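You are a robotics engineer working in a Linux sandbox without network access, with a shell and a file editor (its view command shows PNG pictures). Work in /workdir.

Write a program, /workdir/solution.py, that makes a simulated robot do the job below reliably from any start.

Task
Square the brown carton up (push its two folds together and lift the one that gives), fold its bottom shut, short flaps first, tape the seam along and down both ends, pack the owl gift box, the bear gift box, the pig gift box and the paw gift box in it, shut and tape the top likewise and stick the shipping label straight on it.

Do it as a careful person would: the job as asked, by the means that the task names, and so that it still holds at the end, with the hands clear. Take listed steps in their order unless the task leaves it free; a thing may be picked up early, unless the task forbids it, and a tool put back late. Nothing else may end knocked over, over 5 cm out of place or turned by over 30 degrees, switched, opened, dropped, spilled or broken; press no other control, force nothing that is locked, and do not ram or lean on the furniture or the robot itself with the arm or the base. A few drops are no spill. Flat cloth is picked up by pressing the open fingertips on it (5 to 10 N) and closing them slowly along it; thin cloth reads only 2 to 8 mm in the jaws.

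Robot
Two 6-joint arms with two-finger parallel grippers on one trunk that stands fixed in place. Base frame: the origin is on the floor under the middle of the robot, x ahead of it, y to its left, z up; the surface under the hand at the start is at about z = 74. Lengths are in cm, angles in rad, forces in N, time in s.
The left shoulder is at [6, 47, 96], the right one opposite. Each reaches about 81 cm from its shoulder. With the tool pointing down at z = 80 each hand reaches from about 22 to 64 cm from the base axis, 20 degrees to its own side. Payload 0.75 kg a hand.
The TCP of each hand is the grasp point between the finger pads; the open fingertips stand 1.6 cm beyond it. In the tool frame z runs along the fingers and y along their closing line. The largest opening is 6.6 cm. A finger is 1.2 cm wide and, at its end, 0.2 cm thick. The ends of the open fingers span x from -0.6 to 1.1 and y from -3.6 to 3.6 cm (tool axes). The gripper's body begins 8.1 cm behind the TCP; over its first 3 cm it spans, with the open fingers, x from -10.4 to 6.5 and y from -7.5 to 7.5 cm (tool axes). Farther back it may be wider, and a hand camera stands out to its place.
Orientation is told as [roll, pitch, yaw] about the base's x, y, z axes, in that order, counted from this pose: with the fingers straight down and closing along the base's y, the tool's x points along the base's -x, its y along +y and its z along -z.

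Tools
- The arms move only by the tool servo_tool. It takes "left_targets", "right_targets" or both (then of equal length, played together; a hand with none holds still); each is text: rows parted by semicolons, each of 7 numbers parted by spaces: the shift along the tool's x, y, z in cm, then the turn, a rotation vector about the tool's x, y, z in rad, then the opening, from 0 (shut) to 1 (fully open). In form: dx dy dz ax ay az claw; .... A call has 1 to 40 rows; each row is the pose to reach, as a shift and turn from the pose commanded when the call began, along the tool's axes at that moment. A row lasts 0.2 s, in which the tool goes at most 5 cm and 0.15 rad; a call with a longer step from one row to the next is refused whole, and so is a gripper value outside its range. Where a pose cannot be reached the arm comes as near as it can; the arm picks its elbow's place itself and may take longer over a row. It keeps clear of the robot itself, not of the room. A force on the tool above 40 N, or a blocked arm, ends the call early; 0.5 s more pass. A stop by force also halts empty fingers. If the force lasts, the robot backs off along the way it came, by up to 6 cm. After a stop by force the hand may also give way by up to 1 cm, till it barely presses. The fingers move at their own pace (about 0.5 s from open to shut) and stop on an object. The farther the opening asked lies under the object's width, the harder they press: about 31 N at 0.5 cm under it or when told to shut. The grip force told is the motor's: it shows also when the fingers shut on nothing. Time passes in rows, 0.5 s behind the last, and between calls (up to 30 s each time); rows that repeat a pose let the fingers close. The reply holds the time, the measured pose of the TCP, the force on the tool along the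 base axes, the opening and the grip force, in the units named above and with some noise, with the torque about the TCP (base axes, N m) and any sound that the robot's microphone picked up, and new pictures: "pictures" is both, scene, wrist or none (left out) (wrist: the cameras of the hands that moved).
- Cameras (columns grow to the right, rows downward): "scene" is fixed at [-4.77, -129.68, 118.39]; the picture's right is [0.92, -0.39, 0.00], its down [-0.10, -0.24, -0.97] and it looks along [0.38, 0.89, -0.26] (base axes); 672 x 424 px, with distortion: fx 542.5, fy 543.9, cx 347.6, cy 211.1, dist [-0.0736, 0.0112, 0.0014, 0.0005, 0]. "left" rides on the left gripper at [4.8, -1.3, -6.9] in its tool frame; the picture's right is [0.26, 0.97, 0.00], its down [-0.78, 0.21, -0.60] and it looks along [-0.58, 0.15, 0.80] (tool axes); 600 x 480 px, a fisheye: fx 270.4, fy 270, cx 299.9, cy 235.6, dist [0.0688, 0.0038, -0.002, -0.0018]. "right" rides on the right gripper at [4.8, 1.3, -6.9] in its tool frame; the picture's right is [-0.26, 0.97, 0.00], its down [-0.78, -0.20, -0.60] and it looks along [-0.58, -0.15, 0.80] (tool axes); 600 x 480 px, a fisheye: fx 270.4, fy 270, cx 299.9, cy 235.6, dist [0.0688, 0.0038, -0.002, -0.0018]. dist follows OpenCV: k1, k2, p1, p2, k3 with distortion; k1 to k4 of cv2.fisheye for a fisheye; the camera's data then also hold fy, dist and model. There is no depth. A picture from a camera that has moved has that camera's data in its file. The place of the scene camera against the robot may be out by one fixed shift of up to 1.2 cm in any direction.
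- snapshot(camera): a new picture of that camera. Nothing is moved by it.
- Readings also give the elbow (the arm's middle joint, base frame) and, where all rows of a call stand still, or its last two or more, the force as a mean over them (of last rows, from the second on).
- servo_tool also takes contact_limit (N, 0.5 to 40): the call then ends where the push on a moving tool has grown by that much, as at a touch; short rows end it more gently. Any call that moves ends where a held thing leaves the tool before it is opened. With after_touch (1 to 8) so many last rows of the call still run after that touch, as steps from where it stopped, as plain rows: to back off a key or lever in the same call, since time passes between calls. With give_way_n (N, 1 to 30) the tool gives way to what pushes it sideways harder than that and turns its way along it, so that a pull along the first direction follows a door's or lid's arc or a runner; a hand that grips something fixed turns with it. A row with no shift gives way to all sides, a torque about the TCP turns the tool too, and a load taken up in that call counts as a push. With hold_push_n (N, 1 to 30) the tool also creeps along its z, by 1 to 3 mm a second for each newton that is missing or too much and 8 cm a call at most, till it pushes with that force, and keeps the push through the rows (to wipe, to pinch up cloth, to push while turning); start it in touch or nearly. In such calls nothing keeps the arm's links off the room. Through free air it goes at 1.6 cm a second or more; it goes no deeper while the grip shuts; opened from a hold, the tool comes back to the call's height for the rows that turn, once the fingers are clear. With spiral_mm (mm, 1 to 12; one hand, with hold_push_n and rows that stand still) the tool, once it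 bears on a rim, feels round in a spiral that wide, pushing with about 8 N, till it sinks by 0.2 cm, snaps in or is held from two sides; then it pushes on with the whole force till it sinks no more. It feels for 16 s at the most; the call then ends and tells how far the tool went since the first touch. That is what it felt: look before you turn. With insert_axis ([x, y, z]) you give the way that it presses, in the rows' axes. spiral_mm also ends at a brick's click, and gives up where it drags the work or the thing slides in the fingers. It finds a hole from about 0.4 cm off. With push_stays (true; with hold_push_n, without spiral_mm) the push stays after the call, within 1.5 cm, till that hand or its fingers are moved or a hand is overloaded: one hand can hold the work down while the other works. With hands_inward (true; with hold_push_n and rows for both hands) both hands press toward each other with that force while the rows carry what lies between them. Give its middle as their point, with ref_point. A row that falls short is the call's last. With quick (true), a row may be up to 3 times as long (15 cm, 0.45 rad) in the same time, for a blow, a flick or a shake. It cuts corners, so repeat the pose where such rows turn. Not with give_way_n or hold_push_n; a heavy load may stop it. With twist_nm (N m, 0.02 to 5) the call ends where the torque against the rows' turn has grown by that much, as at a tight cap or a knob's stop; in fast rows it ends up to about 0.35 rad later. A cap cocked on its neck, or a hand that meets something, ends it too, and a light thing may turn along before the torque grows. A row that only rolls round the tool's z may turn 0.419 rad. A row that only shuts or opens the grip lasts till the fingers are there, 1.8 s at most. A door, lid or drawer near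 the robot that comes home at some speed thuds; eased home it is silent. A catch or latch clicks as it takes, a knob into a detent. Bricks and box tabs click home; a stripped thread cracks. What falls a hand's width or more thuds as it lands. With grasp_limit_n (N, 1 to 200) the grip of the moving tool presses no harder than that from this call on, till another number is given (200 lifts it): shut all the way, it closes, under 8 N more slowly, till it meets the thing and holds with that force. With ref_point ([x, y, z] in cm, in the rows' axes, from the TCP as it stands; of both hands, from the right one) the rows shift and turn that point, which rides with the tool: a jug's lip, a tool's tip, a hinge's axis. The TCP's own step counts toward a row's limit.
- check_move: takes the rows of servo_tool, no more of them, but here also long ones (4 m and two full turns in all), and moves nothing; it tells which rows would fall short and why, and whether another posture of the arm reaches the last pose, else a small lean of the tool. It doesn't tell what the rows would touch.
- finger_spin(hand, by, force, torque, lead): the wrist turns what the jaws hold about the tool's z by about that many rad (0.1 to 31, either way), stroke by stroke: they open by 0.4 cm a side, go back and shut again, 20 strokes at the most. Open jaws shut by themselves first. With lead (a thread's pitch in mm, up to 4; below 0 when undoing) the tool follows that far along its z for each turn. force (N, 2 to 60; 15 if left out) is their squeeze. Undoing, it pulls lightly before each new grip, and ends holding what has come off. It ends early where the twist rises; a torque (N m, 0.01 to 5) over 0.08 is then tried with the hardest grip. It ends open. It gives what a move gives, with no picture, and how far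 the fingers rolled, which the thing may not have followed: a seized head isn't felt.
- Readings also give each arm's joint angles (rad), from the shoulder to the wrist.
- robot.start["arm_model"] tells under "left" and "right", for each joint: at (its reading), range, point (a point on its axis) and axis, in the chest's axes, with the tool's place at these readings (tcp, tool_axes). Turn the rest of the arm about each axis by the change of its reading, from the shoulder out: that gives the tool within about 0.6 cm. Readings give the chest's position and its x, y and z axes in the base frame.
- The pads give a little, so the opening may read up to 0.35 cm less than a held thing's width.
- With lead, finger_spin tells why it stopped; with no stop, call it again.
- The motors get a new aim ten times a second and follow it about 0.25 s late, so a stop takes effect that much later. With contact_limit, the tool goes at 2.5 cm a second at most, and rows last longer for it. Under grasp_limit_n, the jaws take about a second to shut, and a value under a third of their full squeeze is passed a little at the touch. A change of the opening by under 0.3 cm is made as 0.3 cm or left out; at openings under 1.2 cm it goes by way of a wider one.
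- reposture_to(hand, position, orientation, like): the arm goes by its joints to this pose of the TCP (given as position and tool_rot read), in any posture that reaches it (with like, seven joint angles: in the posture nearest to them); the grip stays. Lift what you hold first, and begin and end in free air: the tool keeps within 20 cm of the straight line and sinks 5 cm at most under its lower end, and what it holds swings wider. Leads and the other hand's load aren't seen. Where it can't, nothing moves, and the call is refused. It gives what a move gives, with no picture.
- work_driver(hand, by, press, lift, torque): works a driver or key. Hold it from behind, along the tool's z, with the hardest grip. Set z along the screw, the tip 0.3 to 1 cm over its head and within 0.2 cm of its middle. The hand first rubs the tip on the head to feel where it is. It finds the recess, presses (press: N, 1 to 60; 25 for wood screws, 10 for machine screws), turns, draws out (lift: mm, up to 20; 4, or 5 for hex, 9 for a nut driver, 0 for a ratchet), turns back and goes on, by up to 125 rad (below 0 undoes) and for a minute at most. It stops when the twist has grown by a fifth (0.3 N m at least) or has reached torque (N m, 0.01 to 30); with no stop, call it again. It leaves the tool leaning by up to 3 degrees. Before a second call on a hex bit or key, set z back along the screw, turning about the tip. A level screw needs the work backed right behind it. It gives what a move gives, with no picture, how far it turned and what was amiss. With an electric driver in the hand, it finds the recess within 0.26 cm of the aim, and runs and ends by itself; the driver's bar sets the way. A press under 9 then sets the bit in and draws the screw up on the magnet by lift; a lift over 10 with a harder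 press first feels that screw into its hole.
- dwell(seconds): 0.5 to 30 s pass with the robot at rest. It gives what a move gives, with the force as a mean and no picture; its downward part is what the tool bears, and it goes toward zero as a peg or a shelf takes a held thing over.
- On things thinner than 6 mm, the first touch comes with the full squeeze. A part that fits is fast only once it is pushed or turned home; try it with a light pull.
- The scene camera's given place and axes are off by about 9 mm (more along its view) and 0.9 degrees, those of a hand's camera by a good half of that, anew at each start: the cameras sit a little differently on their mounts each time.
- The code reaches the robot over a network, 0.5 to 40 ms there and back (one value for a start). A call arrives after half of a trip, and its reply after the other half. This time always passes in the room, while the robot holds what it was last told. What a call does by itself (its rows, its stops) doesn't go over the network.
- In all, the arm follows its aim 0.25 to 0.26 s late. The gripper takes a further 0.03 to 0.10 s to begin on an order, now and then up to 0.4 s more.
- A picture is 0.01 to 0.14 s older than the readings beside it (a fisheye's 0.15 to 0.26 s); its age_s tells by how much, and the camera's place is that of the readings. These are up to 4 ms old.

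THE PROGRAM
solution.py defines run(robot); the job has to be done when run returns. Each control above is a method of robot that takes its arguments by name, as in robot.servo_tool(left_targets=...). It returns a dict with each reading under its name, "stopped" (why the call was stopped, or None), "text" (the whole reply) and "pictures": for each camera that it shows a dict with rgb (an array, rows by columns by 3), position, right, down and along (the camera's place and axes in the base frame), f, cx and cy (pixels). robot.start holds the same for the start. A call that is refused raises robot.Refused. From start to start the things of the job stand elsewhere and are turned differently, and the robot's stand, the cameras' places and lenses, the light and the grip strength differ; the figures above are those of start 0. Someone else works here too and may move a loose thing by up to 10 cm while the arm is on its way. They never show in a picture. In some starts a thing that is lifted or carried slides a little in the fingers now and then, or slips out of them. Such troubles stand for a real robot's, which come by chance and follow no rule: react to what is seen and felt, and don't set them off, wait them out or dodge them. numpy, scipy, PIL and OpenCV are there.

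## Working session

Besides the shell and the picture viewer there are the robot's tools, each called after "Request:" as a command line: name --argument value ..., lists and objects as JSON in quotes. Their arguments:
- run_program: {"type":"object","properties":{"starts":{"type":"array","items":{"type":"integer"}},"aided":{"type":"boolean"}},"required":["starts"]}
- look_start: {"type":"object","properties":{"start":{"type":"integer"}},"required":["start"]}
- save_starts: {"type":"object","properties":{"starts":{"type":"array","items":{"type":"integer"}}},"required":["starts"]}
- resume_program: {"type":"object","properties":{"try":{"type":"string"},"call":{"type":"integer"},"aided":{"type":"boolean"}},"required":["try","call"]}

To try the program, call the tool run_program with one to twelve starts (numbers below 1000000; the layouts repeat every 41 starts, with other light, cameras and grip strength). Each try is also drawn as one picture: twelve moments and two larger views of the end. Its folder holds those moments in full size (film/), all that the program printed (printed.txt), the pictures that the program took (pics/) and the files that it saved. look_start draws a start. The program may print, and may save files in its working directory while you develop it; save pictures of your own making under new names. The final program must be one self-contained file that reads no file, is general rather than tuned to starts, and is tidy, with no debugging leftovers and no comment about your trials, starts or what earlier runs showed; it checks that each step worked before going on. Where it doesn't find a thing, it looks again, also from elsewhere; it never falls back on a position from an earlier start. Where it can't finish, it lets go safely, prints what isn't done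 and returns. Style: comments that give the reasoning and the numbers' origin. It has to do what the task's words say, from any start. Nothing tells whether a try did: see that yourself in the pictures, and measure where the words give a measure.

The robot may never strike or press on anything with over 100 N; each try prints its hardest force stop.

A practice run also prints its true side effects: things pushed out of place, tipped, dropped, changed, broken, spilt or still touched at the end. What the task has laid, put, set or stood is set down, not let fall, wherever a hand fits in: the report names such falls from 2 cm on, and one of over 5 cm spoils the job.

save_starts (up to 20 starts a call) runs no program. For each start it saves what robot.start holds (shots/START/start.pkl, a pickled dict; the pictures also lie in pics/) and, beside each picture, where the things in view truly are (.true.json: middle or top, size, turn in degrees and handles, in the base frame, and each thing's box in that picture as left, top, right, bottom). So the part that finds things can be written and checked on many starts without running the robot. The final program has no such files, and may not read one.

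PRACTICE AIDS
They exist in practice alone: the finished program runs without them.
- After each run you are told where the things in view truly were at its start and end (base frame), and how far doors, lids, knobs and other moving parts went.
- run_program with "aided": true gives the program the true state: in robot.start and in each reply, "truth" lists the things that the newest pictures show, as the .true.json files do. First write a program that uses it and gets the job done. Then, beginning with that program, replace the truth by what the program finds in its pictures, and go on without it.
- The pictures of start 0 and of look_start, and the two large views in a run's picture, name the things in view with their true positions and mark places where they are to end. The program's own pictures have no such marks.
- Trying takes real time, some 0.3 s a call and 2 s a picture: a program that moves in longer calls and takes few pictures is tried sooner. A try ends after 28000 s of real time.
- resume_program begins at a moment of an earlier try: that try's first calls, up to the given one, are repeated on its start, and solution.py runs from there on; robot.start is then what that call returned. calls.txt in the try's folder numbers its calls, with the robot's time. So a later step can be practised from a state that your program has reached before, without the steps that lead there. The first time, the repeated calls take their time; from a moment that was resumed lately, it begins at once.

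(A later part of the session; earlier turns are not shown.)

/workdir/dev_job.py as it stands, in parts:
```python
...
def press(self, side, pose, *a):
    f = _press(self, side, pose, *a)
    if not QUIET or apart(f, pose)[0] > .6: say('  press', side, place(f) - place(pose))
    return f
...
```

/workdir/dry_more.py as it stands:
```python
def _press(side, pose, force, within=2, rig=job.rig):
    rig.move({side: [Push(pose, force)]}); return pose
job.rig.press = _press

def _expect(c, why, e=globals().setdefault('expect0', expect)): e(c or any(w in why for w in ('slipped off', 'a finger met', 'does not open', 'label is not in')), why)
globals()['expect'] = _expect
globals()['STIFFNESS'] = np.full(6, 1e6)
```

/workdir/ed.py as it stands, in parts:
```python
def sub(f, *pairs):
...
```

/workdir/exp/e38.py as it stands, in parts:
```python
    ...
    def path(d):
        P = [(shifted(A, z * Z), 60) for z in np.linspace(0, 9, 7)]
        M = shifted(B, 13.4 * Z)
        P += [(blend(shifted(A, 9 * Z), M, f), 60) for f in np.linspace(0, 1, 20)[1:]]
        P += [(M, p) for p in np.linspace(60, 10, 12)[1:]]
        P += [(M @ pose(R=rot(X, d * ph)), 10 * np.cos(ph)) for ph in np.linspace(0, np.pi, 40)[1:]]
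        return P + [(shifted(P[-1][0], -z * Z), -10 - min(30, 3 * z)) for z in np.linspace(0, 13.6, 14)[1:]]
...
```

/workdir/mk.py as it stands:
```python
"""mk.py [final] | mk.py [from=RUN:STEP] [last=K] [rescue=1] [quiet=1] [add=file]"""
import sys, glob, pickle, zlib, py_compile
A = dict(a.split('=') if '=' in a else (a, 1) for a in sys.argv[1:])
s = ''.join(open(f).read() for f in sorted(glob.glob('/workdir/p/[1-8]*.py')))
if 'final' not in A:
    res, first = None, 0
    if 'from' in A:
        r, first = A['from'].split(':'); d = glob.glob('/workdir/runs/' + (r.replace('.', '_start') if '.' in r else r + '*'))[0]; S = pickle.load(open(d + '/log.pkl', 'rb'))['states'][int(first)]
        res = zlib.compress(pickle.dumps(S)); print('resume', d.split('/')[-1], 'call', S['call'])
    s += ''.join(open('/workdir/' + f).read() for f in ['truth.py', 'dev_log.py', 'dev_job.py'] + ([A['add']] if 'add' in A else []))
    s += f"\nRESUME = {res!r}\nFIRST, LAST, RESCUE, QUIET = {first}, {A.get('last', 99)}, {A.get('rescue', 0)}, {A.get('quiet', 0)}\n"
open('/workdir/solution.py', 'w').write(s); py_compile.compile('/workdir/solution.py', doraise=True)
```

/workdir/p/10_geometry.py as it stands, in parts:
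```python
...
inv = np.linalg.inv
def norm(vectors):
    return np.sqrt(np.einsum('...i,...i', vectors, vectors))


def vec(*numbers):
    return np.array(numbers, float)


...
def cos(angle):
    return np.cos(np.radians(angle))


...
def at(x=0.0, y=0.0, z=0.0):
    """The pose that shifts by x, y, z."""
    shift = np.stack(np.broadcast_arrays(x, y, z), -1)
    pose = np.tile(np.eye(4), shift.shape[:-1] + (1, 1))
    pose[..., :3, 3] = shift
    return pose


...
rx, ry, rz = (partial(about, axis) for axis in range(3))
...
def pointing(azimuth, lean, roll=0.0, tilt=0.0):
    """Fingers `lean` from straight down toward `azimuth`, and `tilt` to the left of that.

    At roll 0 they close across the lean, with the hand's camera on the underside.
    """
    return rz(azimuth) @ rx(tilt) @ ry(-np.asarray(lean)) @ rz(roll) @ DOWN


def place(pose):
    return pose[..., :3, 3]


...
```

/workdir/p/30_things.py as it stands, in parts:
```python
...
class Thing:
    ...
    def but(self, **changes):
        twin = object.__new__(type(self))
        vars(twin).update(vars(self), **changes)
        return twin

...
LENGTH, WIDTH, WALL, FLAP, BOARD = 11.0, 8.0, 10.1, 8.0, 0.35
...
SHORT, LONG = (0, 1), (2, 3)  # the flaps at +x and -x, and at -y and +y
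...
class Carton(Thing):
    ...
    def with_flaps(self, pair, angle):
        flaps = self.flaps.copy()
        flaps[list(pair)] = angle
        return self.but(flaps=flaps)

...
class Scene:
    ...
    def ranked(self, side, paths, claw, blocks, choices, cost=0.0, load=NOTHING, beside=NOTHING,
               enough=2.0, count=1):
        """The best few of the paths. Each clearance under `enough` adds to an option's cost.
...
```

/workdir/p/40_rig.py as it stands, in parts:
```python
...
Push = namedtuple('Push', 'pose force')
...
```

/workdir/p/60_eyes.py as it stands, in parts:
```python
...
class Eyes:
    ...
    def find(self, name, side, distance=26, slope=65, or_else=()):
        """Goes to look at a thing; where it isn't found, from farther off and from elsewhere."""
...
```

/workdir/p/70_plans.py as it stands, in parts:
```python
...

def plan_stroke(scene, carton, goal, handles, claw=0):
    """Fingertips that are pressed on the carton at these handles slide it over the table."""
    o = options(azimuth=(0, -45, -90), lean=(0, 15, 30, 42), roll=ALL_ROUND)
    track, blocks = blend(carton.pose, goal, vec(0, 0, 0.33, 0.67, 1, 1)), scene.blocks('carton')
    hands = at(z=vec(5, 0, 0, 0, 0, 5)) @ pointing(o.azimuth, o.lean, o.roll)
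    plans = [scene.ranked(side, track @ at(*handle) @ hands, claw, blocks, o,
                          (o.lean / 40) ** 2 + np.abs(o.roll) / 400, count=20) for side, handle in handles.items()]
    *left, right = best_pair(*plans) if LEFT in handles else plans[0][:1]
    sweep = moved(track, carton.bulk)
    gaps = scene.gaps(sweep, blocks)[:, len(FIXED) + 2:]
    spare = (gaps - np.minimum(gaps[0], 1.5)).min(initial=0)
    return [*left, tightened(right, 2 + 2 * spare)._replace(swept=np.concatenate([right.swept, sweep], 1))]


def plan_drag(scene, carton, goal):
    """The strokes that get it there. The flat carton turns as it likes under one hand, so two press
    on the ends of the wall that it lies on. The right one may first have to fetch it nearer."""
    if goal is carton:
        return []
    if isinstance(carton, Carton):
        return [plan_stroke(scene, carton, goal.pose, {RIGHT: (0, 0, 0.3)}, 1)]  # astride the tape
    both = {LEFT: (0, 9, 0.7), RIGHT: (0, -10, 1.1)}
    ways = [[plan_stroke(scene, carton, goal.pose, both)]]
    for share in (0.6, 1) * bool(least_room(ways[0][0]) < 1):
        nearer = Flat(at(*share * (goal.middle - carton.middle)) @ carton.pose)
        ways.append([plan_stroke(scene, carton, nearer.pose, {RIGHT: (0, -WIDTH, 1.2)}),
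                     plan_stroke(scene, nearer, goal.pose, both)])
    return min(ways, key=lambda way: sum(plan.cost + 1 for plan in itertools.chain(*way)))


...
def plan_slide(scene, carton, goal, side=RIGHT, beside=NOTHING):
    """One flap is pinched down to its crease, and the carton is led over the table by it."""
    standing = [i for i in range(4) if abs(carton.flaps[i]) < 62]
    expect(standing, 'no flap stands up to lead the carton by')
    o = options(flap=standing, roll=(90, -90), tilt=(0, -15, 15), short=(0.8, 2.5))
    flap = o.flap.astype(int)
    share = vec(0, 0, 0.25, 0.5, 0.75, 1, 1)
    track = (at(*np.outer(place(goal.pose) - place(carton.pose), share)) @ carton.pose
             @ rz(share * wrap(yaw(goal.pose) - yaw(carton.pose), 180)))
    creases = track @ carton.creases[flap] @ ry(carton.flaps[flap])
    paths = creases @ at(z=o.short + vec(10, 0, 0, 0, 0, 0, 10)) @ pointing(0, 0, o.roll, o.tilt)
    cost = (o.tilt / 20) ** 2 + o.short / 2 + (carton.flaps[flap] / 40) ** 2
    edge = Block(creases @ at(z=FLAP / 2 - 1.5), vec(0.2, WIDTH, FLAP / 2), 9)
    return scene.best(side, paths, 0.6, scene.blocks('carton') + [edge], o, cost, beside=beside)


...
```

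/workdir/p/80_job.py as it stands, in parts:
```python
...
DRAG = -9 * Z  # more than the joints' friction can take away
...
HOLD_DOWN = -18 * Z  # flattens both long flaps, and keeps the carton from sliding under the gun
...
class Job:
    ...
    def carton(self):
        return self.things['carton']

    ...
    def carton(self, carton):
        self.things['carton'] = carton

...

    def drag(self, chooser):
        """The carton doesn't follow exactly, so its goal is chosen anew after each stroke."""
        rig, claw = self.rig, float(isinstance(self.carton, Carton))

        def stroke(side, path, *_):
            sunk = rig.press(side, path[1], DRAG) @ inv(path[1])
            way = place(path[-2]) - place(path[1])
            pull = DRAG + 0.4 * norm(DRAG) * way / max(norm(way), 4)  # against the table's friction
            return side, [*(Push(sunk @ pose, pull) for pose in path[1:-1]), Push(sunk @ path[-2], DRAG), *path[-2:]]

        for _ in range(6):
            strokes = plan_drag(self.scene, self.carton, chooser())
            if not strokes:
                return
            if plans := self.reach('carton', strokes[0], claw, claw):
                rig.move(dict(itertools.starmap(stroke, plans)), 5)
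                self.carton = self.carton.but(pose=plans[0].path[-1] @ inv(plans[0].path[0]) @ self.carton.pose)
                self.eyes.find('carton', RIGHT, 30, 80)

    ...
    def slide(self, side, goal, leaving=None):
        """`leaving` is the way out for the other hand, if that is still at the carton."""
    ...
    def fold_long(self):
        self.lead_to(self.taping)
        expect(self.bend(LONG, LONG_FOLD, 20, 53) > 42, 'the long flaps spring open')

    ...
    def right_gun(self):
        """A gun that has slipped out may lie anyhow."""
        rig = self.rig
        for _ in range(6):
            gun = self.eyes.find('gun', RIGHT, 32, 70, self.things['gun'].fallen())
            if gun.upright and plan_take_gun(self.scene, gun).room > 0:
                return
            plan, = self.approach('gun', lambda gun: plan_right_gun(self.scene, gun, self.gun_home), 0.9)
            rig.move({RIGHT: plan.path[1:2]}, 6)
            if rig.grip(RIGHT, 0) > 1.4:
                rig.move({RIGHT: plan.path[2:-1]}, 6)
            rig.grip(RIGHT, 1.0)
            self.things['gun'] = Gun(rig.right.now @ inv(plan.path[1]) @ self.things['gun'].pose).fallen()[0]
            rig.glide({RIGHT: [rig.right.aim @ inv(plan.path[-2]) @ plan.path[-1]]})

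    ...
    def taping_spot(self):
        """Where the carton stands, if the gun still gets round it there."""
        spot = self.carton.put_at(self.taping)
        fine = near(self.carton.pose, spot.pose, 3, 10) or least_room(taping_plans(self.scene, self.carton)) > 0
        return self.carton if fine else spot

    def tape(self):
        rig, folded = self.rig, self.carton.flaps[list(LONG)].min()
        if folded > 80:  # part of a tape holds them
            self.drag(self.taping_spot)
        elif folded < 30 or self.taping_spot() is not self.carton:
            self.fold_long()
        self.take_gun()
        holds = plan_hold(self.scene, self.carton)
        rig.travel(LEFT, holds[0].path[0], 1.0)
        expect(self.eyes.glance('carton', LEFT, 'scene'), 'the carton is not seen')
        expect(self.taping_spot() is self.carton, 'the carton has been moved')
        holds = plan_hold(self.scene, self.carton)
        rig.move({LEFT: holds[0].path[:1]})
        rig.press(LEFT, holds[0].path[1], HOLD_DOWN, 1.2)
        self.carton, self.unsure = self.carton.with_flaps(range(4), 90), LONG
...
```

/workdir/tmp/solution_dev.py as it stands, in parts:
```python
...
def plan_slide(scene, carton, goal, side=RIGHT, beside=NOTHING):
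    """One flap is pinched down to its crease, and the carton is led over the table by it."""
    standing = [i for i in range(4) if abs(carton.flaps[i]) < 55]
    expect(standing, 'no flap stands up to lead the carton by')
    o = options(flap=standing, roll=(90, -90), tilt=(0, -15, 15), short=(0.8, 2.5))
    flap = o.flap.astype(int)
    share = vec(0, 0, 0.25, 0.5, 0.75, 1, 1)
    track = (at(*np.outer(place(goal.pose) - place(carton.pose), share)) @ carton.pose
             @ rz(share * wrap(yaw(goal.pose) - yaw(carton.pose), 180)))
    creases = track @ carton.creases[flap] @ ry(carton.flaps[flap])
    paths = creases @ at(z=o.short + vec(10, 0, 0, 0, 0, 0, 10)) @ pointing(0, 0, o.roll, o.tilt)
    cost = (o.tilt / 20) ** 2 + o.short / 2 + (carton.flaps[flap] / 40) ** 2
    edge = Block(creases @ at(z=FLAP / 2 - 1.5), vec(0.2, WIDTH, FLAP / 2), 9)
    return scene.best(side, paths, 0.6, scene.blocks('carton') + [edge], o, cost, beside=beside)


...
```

```bash
cd /workdir && cat tmp/shift.py && cat add_tape.py && cat mkf.py && cat ed.py && sed -n 1,140p p/30_things.py
```

```text
_tape = Job.tape
def tape(self):
    if not hasattr(self, 'shifted'):
        self.shifted = 1
        self.lead_to(self.taping.but(pose=at(2, 8) @ self.taping.pose @ rz(-12)))
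    _tape(self)
Job.tape = tape

_send0 = Rig.send
def gun_told(G, F):
    g = inv(F) @ G; R = g[:3, :3]
    return np.r_[place(g @ at(*Gun.ROLLER))], np.r_[atan2(-R[0, 0], -R[2, 0]), np.degrees(np.arcsin(R[2, 2])), np.degrees(np.arcsin(R[0, 2]))].round().astype(int)
def gun_truth(rig):
    rig.robot.snapshot(camera='scene'); C = rig.scene.things['carton']; G = rig.right.now @ inv(rig.right.load.grip)
    if not truth_of('gun', Gun(G), .3): rig.robot.snapshot(camera='right')
    return C, truth_of('carton', C) or C, G, truth_of('gun', Gun(G), .3)
def send_traced(self, commands, **limits):
    f = sys._getframe(); names = []
    while f: names.append(f.f_code.co_name); f = f.f_back
    if names[1:3] != ['move', 'roll']: return _send0(self, commands, **limits)
    n = len(commands[LEFT]); k = int(np.ceil(n / np.ceil(n / 14))); out = []
    for a in range(0, n, k):
        try: _send0(self, {s: c[a:a + k] for s, c in commands.items()}, **limits)
        finally:
            C, tr, G, tg = gun_truth(self)
            if tg: out += [gun_told(tg.pose, tr.pose)[0], 'b%.1f' % gun_told(G, C.pose)[0][1]]
    say(' ROLL', *out, 'C', to_steps(inv(C.pose) @ tr.pose)[[0, 1, 5]])
    return False
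import sys
Rig.send = send_traced
_aside = Eyes.roller_aside
def aside(self, gun):
    DEV.merits = []; r = _aside(self, gun); m = DEV.merits[-1]; record(self, 'aside', 'gun', [LEFT], gun, DEV.tried[-1], carton=freeze(self.scene.things['carton']))
    C, tr, G, tg = gun_truth(self.rig); DEV.looks[-1].update(y=tg and gun_told(tg.pose, tr.pose)[0][1])
    say('#%d ASIDE' % (len(DEV.looks) - 1), r, 'merit', m, 'true', DEV.looks[-1]['y']); return r
Eyes.roller_aside = aside
"""mkf.py RUN START CALL STEP LAST 'carton expr' [add]: dev build that resumes a final run"""
exec(open('/workdir/d2.py').read())
import zlib, py_compile
r, n, call, first, last = map(int, sys.argv[1:6]); E = eyes_after_survey((r, n)); f = f'/workdir/tmp/job{r}_{n}.pkl'
job = Job(SimpleNamespace(Refused=KeyError, start=shot(0)[0])); job.things.update(E.scene.things); job.scene.edge, job.scene.bare = E.scene.edge, E.scene.bare
if not os.path.exists(f):
    job.eyes.survey = lambda: 0; job.lay_out(); pickle.dump({k: freeze(getattr(job, k)) for k in ('folding', 'taping', 'packing', 'packer', 'needed')}, open(f, 'wb'))
J = pickle.load(open(f, 'rb')); folding, taping, packing = (thaw(J[k]) for k in ('folding', 'taping', 'packing')); T = job.things
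for g in GIFT_SIZES: del T[g]
C = lambda spot, *f, fl=False: Carton(None, f, fl).put_at(spot)
T['carton'] = eval(sys.argv[6]); print('folding', told(folding), 'taping', told(taping), 'packing', told(packing))
S = dict(call=call, t=0, things={k: freeze(v) for k, v in T.items()}, map=(job.scene.edge, job.scene.bare), eyes=(E.mounts, E.casts), job=J, hands={s: dict(faults=h.faults) for s, h in E.rig.hands.items()})
s = ''.join(open(f).read() for f in sorted(glob.glob('/workdir/p/[1-8]*.py')) + ['truth.py', 'dev_log.py', 'dev_job.py'] + sys.argv[7:])
s += f"""
RESUME = {zlib.compress(pickle.dumps(S))!r}
FIRST, LAST, RESCUE, QUIET = {first}, {last}, 0, 0
_restore = restore
def restore(job, S):
    _restore(job, S)
    for h in job.rig.hands.values(): h.read(job.rig.robot.start); h.halt()
"""
open('/workdir/solution.py', 'w').write(s); py_compile.compile('/workdir/solution.py', doraise=True)
def sub(f, *pairs):
    import glob
    f = glob.glob(f'/workdir/p/{f}*.py')[0] if f[0].isdigit() else f
    s = open(f).read()
    for a, b in zip(pairs[::2], pairs[1::2]):
        if s.count(a) != 1: print('!! %d matches in %s: %s' % (s.count(a), f, a[:70]))
        else: s = s.replace(a, b)
    open(f, 'w').write(s)

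def between(f, a, b, new):
    import glob
    f = glob.glob(f'/workdir/p/{f}*.py')[0]; s = open(f).read(); i = s.index(a); j = s.index(b, i + 1) if b else len(s)
    open(f, 'w').write(s[:i] + new + s[j:])
# ==== The things ==================================================================================
# Their measures were taken from the things themselves.

TABLE = 74.0

# A block is a solid cuboid. Balls whose depth is under `bare` may touch it.
Block = namedtuple('Block', 'pose half bare', defaults=[-1.0])


def gap_to_block(bulk, block):
    out = np.abs(apply(inv(block.pose), bulk[..., :3])) - block.half
    deepest = np.maximum(np.maximum(out[..., 0], out[..., 1]), out[..., 2])
    gaps = norm(np.maximum(out, 0)) + np.minimum(deepest, 0) - bulk[..., 3]
    return np.where(bulk[..., 4] < block.bare, 99, gaps).min(-1)


def worked_on(blocks, bare):
    return [block._replace(bare=bare) for block in blocks]


def filling(half, radius):
    """Balls that line a cuboid from within, its corners included."""
    inner = np.maximum(np.asarray(half) - 0.6 * radius, 0)
    grid = lattice(*(np.linspace(-h, h, int(np.ceil(h / radius / 1.3)) + 1) for h in inner))
    return balls(grid[np.isclose(np.abs(grid), inner).any(1)], radius)


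def dashed(corners, step):
    """A closed line through the corners, cut into dashes [n, 2, 3] of about that length."""
    points = np.vstack([np.linspace(a, b, int(norm(b - a) / step + 0.6) or 1, endpoint=False)
                        for a, b in zip(corners, np.roll(corners, -1, 0))])
    return np.stack([points, np.roll(points, -1, 0)], 1)


def rectangle(pose, x, y, step=0.8):
    return dashed(apply(pose, [(x, y, 0), (-x, y, 0), (-x, -y, 0), (x, -y, 0)]), step)


def circle(centre, radius):
    return dashed(centre + place(rz(np.arange(0, 360, 12)) @ at(radius)), np.inf)


def faces_of(block, step):
    """The rims of a block's six faces."""
    turns = [rx(0), rx(180), rx(90), rx(-90), ry(90), ry(-90)]
    sizes = [np.abs(block.half @ turn[:3, :3]) for turn in turns]
    return [rectangle(block.pose @ turn @ at(z=z), x, y, step) for turn, (x, y, z) in zip(turns, sizes)]


def outline_of(*rims):
    """The dashes of these rims; of two that lie on each other, only one."""
    dashes = np.concatenate(rims)
    middles = dashes.mean(1)
    return dashes[~np.tril(norm(middles[:, None] - middles) < 0.15, -1).any(1)]


class Thing:
    """Something with a pose. Its blocks (`parts`), the edges that can be seen on it (`outline`) and
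    the blocks that bear its colour (`painted`) are given in its own frame."""
    parts = ()
    painted = property(lambda self: self.parts)
    PERIOD = 180  # turned by so much, it looks the same
    CLEAR = 0.8  # about this share of its outline shows as edges in a picture
    SURE = 0.9  # a guess of this merit ends the search for it
    WEIGHT, BALANCE, CONTACT = 0.0, 0 * Z, 0 * Z  # where a held thing is heavy, or pushed with

    def __init__(self, pose):
        self.pose = pose

    @property
    def upright(self):
        return self.pose[2, 2] > 0.7

    @property
    def middle(self):
        return place(self.pose @ np.mean([part.pose for part in self.painted], 0))

    def but(self, **changes):
        twin = object.__new__(type(self))
        vars(twin).update(vars(self), **changes)
        return twin

    def blocks(self):
        return [part._replace(pose=self.pose @ part.pose) for part in self.parts]

    def fallen(self):
        """The thing on the table under where it is, in each way that it can rest, the nearest first."""
        ground = at(*place(self.pose)[:2], TABLE) @ rz(yaw(self.pose))
        return [self.but(pose=ground @ rest)
                for rest in sorted(self.rests, key=lambda rest: -rest[2, :3] @ self.pose[2, :3])]

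    def varied(self, change, frame):
        """The thing shifted and turned by six numbers, in the given frame."""
        return self.but(pose=frame @ from_steps(change[:6]) @ inv(frame) @ self.pose)


GIFT_SIZES = {'owl': (9.2, 5.4, 4.2), 'bear': (7.0, 5.0, 3.2),
              'pig': (5.2, 5.2, 3.4), 'paw': (5.2, 5.2, 2.8)}


class Gift(Thing):
    """A gift box. Its frame is at its middle, with z up."""
    rests = property(lambda self: at(z=self.half[2] + vec(0, 4)))  # it may lie on a packed one

    def __init__(self, pose, size):
        super().__init__(pose)
        self.half = vec(*size) / 2
        self.parts = [Block(at(), self.half)]
        self.bulk = filling(self.half, 0.9)
        x, y, z = self.half
        self.outline = outline_of(*faces_of(self.parts[0], 0.7), rectangle(at(z=z), 0.88 * x, 0.88 * y))


class Label(Thing):
    """The label. Its frame is at the middle of the end that overhangs the feeder, with x along it."""
    HALF = vec(5.7, 3.8, 0.05)
    parts, outline = [Block(at(HALF[0]), HALF)], rectangle(at(HALF[0]), *HALF[:2])
    bulk = moved(at(HALF[0]), filling(HALF, 1.0))


class Feeder(Thing):
    """The feeder with the label on it, in the label's frame."""
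    HEIGHT, PERIOD = 7.5, 360
    parts = [Block(at(8.7, 0, -3.8), vec(5.4, 5.9, 3.7)), *Label.parts]
    painted, outline = Label.parts, outline_of(Label.outline, *faces_of(parts[0], 1.0))


class Gun(Thing):
    """The tape gun. Its frame is at the middle of the handle, with x toward the nose and z along
    the roll's axis, which is upright while it lies on the table."""
    HEIGHT, WEIGHT, PERIOD, CLEAR, SURE = 2.9, 4.0, 360, 0.7, 1.1
    BALANCE, HUB = vec(11, 1.5, 0), vec(12.7, 2.47, 0)
    CONTACT = ROLLER = vec(23.45, -3.3, 0)
    # On either side, on its handle's end and its roller, or anyhow on its roll.
    rests = [*at(z=vec(HEIGHT, 2.1, 1.7)) @ ry(vec(0, -4, -7)) @ rx(vec(0, 180, 90)),
             *at(HUB[0], 0, 5.3) @ ry(np.linspace(-21, 48, 7)) @ rx(-90) @ at(*-HUB)]
    parts = [Block(at(0.28), vec(6.15, 1.0, 1.45)), Block(at(21, -1), vec(4.0, 3.6, 2.7)),
             Block(at(*HUB), vec(5.1, 2.7, 2.6)), Block(at(*HUB), vec(2.7, 5.1, 2.6))]
    rims = outline_of(*faces_of(parts[0], 1.0), circle(HUB + 2.7 * Z, 3.55),
                      circle(HUB + 2.4 * Z, 5.3), circle(HUB - 2.4 * Z, 5.3))
```

```bash
cd /workdir && cat > tmp/e.py <<'EOF'
from ed import *
sub('70', "abs(carton.flaps[i]) < 62]", "abs(carton.flaps[i]) < 55]",
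'''def plan_stroke(scene, carton, goal, handles, claw=0):
    """Fingertips that are pressed on the carton at these handles slide it over the table."""
''', '''def plan_stroke(scene, carton, goal, handles, claw=0, lift=5):
    """Fingertips that are pressed on the carton at these handles slide it over the table. Open
    ones stand astride the seam."""
''',
'''    hands = at(z=vec(5, 0, 0, 0, 0, 5)) @ pointing(o.azimuth, o.lean, o.roll)
    plans = [scene.ranked(side, track @ at(*handle) @ hands, claw, blocks, o,
                          (o.lean / 40) ** 2 + np.abs(o.roll) / 400, count=20) for side, handle in handles.items()]
''', '''    hands = at(z=lift * vec(1, 0, 0, 0, 0, 1)) @ pointing(o.azimuth, o.lean, o.roll)
    cost = (o.lean / 40) ** 2 + np.abs(o.roll) / 400 + 30 * claw * (1 - np.abs(hands[:, :1, 1, 1]))
    plans = [scene.ranked(side, track @ at(*handle) @ hands, claw, blocks, o, cost, count=20)
             for side, handle in handles.items()]
''',
'''        return [plan_stroke(scene, carton, goal.pose, {RIGHT: (0, 0, 0.3)}, 1)]  # astride the tape
''', '''        return [plan_stroke(scene, carton, goal.pose, {RIGHT: (0, 0, 0.3)}, 1, 5 + FLAP * cos(carton.flaps.min()))]
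''')
sub('80', '''        rig, folded = self.rig, self.carton.flaps[list(LONG)].min()
        if folded > 80:  # part of a tape holds them
            self.drag(self.taping_spot)
        elif folded < 30 or self.taping_spot() is not self.carton:
            self.fold_long()
''', '''        rig = self.rig
        if self.carton.flaps[list(LONG)].min() < 30:
            self.fold_long()
        self.drag(self.taping_spot, HOLD_DOWN)
''',
'''    def drag(self, chooser):''', '''    def drag(self, chooser, down=DRAG):''',
'''            sunk = rig.press(side, path[1], DRAG) @ inv(path[1])
            way = place(path[-2]) - place(path[1])
            pull = DRAG + 0.4 * norm(DRAG) * way / max(norm(way), 4)  # against the table's friction
            return side, [*(Push(sunk @ pose, pull) for pose in path[1:-1]), Push(sunk @ path[-2], DRAG), *path[-2:]]
''', '''            sunk = rig.press(side, path[1], down) @ inv(path[1])
            way = place(path[-2]) - place(path[1])
            pull = down + 0.4 * norm(down) * way / max(norm(way), 4)  # against the table's friction
            return side, [*(Push(sunk @ pose, pull) for pose in path[1:-1]), Push(sunk @ path[-2], down), *path[-2:]]
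''')
EOF
PYTHONPATH=. python3 tmp/e.py; awk 'length > 120' p/*.py; grep -n "def pointing" -A10 p/10_geometry.py p/20_arm.py; cat > tmp/shift.py <<'EOF'

_tape = Job.tape
def tape(self):
    if not hasattr(self, 'shifted'):
        self.shifted = 1
        self.eyes.find('carton', LEFT)
        self.slide(RIGHT, self.carton.but(pose=at(2, 8) @ self.carton.pose @ rz(-12)).with_flaps(LONG, 54))
        self.eyes.find('carton', LEFT)
    _tape(self)
Job.tape = tape
_ps = plan_slide
def plan_slide(scene, carton, *a): return _ps(scene, carton.with_flaps(LONG, np.minimum(carton.flaps[list(LONG)], 54)), *a)
EOF
export OMP_NUM_THREADS=1 OPENBLAS_NUM_THREADS=1; python3 mkf.py 121 212 611 16 16 'C(taping,100,100,55,55,fl=True)' add_tape.py tmp/shift.py
```

```text
p/10_geometry.py:84:def pointing(azimuth, lean, roll=0.0, tilt=0.0):
p/10_geometry.py-85-    """Fingers `lean` from straight down toward `azimuth`, and `tilt` to the left of that.
p/10_geometry.py-86-
p/10_geometry.py-87-    At roll 0 they close across the lean, with the hand's camera on the underside.
p/10_geometry.py-88-    """
p/10_geometry.py-89-    return rz(azimuth) @ rx(tilt) @ ry(-np.asarray(lean)) @ rz(roll) @ DOWN
p/10_geometry.py-90-
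p/10_geometry.py-91-
p/10_geometry.py-92-def place(pose):
p/10_geometry.py-93-    return pose[..., :3, 3]
p/10_geometry.py-94-
folding [ 36.  -10.   92.1] 143 skew 0.0 flaps [0. 0. 0. 0.] taping [ 36.  -10.   92.1] 143 skew 0.0 flaps [0. 0. 0. 0.] packing [34.   6.  84.3] 95 skew 0.0 flaps [-20. -20. -45. -45.]
```

Request:
resume_program --try "121_start212" --call 611 --aided true

```text
start 212: the program ran to its end; ended at 1575 s after 123 calls; force stops 0; side effects: none; picture: runs/127_start212/film.png
truly, at the start (base frame, cm): brown carton middle [41.5, -18.0, 74.2], turned -90.0 degrees; owl gift box middle [45.4, 19.7, 76.1], turned 169.0 degrees; brown carton inside top [37.0, -18.0, 82.3], turned -90.0 degrees; bear gift box middle [30.8, 16.7, 75.6], turned 104.0 degrees; pig gift box middle [44.1, -1.3, 75.7], turned 10.0 degrees; paw gift box middle [41.7, 8.1, 75.4], turned -12.0 degrees; shipping label middle [53.5, 6.5, 81.5], turned -90.0 degrees; brown carton left wall middle [41.5, -15.0, 74.8], turned to 2.0 degrees (shut 90.0, open 0.0); brown carton left bottom flap middle [32.8, -15.0, 74.8], turned to 0.0 degrees (shut 90.0, open 0.0); brown carton front bottom flap middle [32.4, -18.0, 74.2], turned to 0.0 degrees (shut 90.0, open 0.0); brown carton left top flap middle [50.2, -15.0, 74.8], turned to 0.0 degrees (shut 90.0, open 0.0); brown carton front top flap middle [50.6, -18.0, 74.2], turned to 0.0 degrees (shut 90.0, open 0.0); brown carton back wall middle [41.5, -34.0, 75.1], turned to 178.0 degrees (shut 90.0, open 0.0); brown carton back bottom flap middle [32.4, -34.0, 75.1], turned to 0.0 degrees (shut 90.0, open 0.0); label feeder middle [56.1, 6.5, 77.7], turned -90.0 degrees; brown carton right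 wall middle [41.5, -37.0, 74.5], turned to 2.0 degrees (shut 90.0, open 0.0)
truly, at the end (base frame, cm): brown carton middle [31.3, -17.3, 79.2], turned 143.0 degrees; shipping label middle [53.5, 6.5, 81.5], turned -90.0 degrees; little owl middle [31.5, 46.0, 75.9], turned -90.0 degrees; brown carton front top flap middle [33.8, -14.0, 84.3], turned to 90.7 degrees (shut 90.0, open 0.0); picket fence middle [39.5, 47.5, 75.9], turned -90.0 degrees; brown carton left top flap middle [42.1, -15.1, 83.4], turned to 97.5 degrees (shut 90.0, open 0.0); picket fence middle [47.0, 46.0, 75.9], turned -90.0 degrees; brown carton left wall middle [45.3, -17.6, 79.2], turned to 90.6 degrees (shut 90.0, open 0.0); brown carton back top flap middle [39.0, -7.6, 84.3], turned to 90.7 degrees (shut 90.0, open 0.0); brown carton right top flap middle [30.6, -6.5, 83.3], turned to 99.2 degrees (shut 90.0, open 0.0); cottage roof middle [51.0, 60.5, 78.3], turned -90.0 degrees; red tape gun middle [45.7, -61.5, 76.9], turned 12.0 degrees; brown carton right wall middle [27.5, -4.0, 79.2], turned to 90.6 degrees (shut 90.0, open 0.0)
truly, parts that move: brown carton left wall turns from 90 (shut) to 0 (open) degrees: 2 at the start, 2 to 90.7 on the way, 90.6 at the end; brown carton left bottom flap turns from 90 (shut) to 0 (open) degrees: 0 at the start, 0 to 89.9 on the way, 89.7 at the end; brown carton front bottom flap turns from 90 (shut) to 0 (open) degrees: 0 at the start, 0 to 90.1 on the way, 90 at the end; brown carton left top flap turns from 90 (shut) to 0 (open) degrees: 0 at the start, 0 to 97.5 on the way, 97.5 at the end; brown carton front top flap turns from 90 (shut) to 0 (open) degrees: 0 at the start, 0 to 90.8 on the way, 90.7 at the end; brown carton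 back wall turns from 90 (shut) to 0 (open) degrees: 178 at the start, 89.3 to 178 on the way, 89.4 at the end; brown carton back bottom flap turns from 90 (shut) to 0 (open) degrees: 0 at the start, 0 to 0 on the way, 0 at the end; brown carton right wall turns from 90 (shut) to 0 (open) degrees: 2 at the start, 2 to 90.7 on the way, 90.6 at the end
Done.
```

```bash
cd /workdir && cut -c1-260 runs/127_start212/out.txt | head -60
```

```text
 1346 == 16 tape the top
 1349 #0 see carton ls 1.03 err [-0.2  0.3  0.2  0.1] [ 0 -7  6  1  0] true [ 36.1  -9.6  84.2 141.9] [-1 97 96 54 54]
 1360 #1 BAD carton rs 0.99 err [-0.2  0.2  0.1  0. ] [  0 -12  -2   2  -5] true [ 35.9  -9.6  84.2 141.2] [-1 97 96 54 56]
 1365   width 0.26 miss [0.3 0.3 1.1]
 1379 #2 see carton ls 0.95 err [-0.   0.5  0.2  0.3] [ 0 -9 -6  3  0] true [ 33.6  -4.1  84.2 142.6] [-1 97 96 53 54]
 1388 #3 see carton rs 0.96 err [-0.1  0.1  0.2  0.4] [ 0  6 -8  0  0] true [ 33.6  -4.1  84.2 142.6] [-1 97 96 53 54]
 1394   press right [ 0.   0.  -0.3]
 1406 #4 BAD carton rs 1.00 err [-0.1  0.3  0.2 -0.2] [  0  -8 -13   1   0] true [ 36.4 -10.9  84.2 142.6] [-1 97 96 54 54]
 1411 #5 see gun rs 1.22 err [0.5 0.5 0.  0.7]
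 1423 #6 see gun rs 1.26 err [0.4 0.3 0.  0.9]
 1428   width 2.17 miss [ 0.1  0.  -0.2]
 1434 #7 BAD carton ls 1.01 err [-0.1  0.3  0.1 -0.1] [  0  -1 -17   0   0] true [ 36.4 -10.9  84.2 142.6] [-1 97 96 54 54]
 1441   press left [0.  0.  0.1]
 1442 #8 see carton ls 0.92 err [ 0.   0.4  0.1 -0.1] [ 0 -7 -6  0  0] true [ 36.4 -10.8  84.2 142.4] [-1 97 96 91 91]
 1444 #9 grip gun 1.08 [ 0.   0.  -0.2 -0.7 -0.6  0.3] roller err [0.3 0.3 8.2]
 1453 #10 grip gun 0.99 [ 0.1  0.   0.1  0.6 -0.9 -0.2] roller err [-0.1  0.1 -0.2]
 1456 heard rip, snap, rip
 1456  ROLL [-12.6   0.2  -5.1] b0.7 C [-0.2  0.3  0.3]
 1459 heard snap, rip
 1462 heard rip
 1464 heard rip
 1464  ROLL [-12.6  -0.   -3.8] b0.5 [-12.7   0.2  -2.5] b0.7 [-12.6   0.1  -1.1] b0.5 C [-0.2  0.3  0.3]
 1468 heard rip
 1470 heard rip, rip
 1470  ROLL [-9.1 -1.   1.5] b-0.3 [-7.2 -0.8  1.3] b-0.0 C [-0.2  0.3  0.3]
 1472 #11 ASIDE -0.96 merit 0.58 true -0.92
 1475 heard rip, rip
 1475  ROLL [-1.3  0.2  1.4] b1.3 C [-0.2  0.3  0.3]
 1486   press left [0.  0.  0.2]
 1489 heard rip, rip
 1496 heard rip, rip, rip
 1499 heard rip
 1505 heard rip, rip, snap, rip
 1505  ROLL [2.5 0.4 1.4] b1.2 [3.5 0.1 1.4] b0.8 [ 8.  -0.2  1.4] b0.6 [13.8  0.3  0. ] b1.1 [12.7  0.5 -1.9] b1.2 [12.7  0.3 -5.3] b1.4 C [-0.2  0.3  0.3]
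 1506  ROLL [12.6  0.2 -5.5] b1.4 C [-0.2  0.3  0.3]
 1508 heard snap
 1508  ROLL [12.9  0.2 -5.4] b1.4 C [-0.2  0.3  0.3]
 1511  ROLL [17.4 -0.8  4.5] b0.5 C [-0.2  0.3  0.3]
 1533 #12 grip gun 1.04 [ 0.1 -0.   0.1  0.  -5.1 -0.7] roller err [0.4 0.4 0.1]
 1552 #13 see carton rs 0.89 err [0.  0.  0.2 0.5] [ -1 -10  -8   2   1] true [ 36.4 -10.8  84.2 142.6] [-1 99 98 91 91]
 1566 #14 see carton ls 0.84 err [-0.2  0.5  0.1  0. ] [  0 -10  -8   2   2] true [ 36.4 -10.8  84.2 142.6] [-1 99 98 91 91]
 1575 real 353 s, 75 calls, 49 pictures
```

```bash
cd /workdir && export OMP_NUM_THREADS=1 OPENBLAS_NUM_THREADS=1; timeout 500 python3 dry.py "[38,5]" 0.0 2>&1 | tail -12 | cut -c1-200; python3 mk.py final && cp solution.py final_128.py && rm -rf p_bak18 && cp -r p p_bak18 && wc solution.py; python3 -m pyflakes solution.py 2>&1 | head
```

```text
AttributeError: 'Fake' object has no attribute 'snapshot'

5l cpu86: ), -1, 1))
                                   ~~~~~~~~~~~~~~~~~~~~~~^^^^^^^^^^^^^^^^^^^^^^^^^^^^^^^^
  File "/workdir/p/60_eyes.py", line 218, in roller_aside
    merit, seen = self.tried([self.view(LEFT)], 'gun', gun, ROLLING, roller)
                              ~~~~~~~~~^^^^^^
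  File "/workdir/p/60_eyes.py", line 83, in view
    picture = self.rig.robot.snapshot(camera=camera)['pictures'][camera]
              ^^^^^^^^^^^^^^^^^^^^^^^
AttributeError: 'Fake' object has no attribute 'snapshot'

  2705  17350 137503 solution.py
python3.13: No module named pyflakes
```

```bash
cd /workdir && grep -n "sees_tape\|grip_on" dry.py | head
```

```text
32:    job.eyes.survey = survey; job.eyes.glance = lambda *a, **k: True; job.eyes.grip_on = lambda side, *c, **k: job.rig.hands[side].load.grip; job.eyes.sees_paint = lambda *a: False; job.eyes.sees_tape = job.eyes.still_view = lambda *a: True
```

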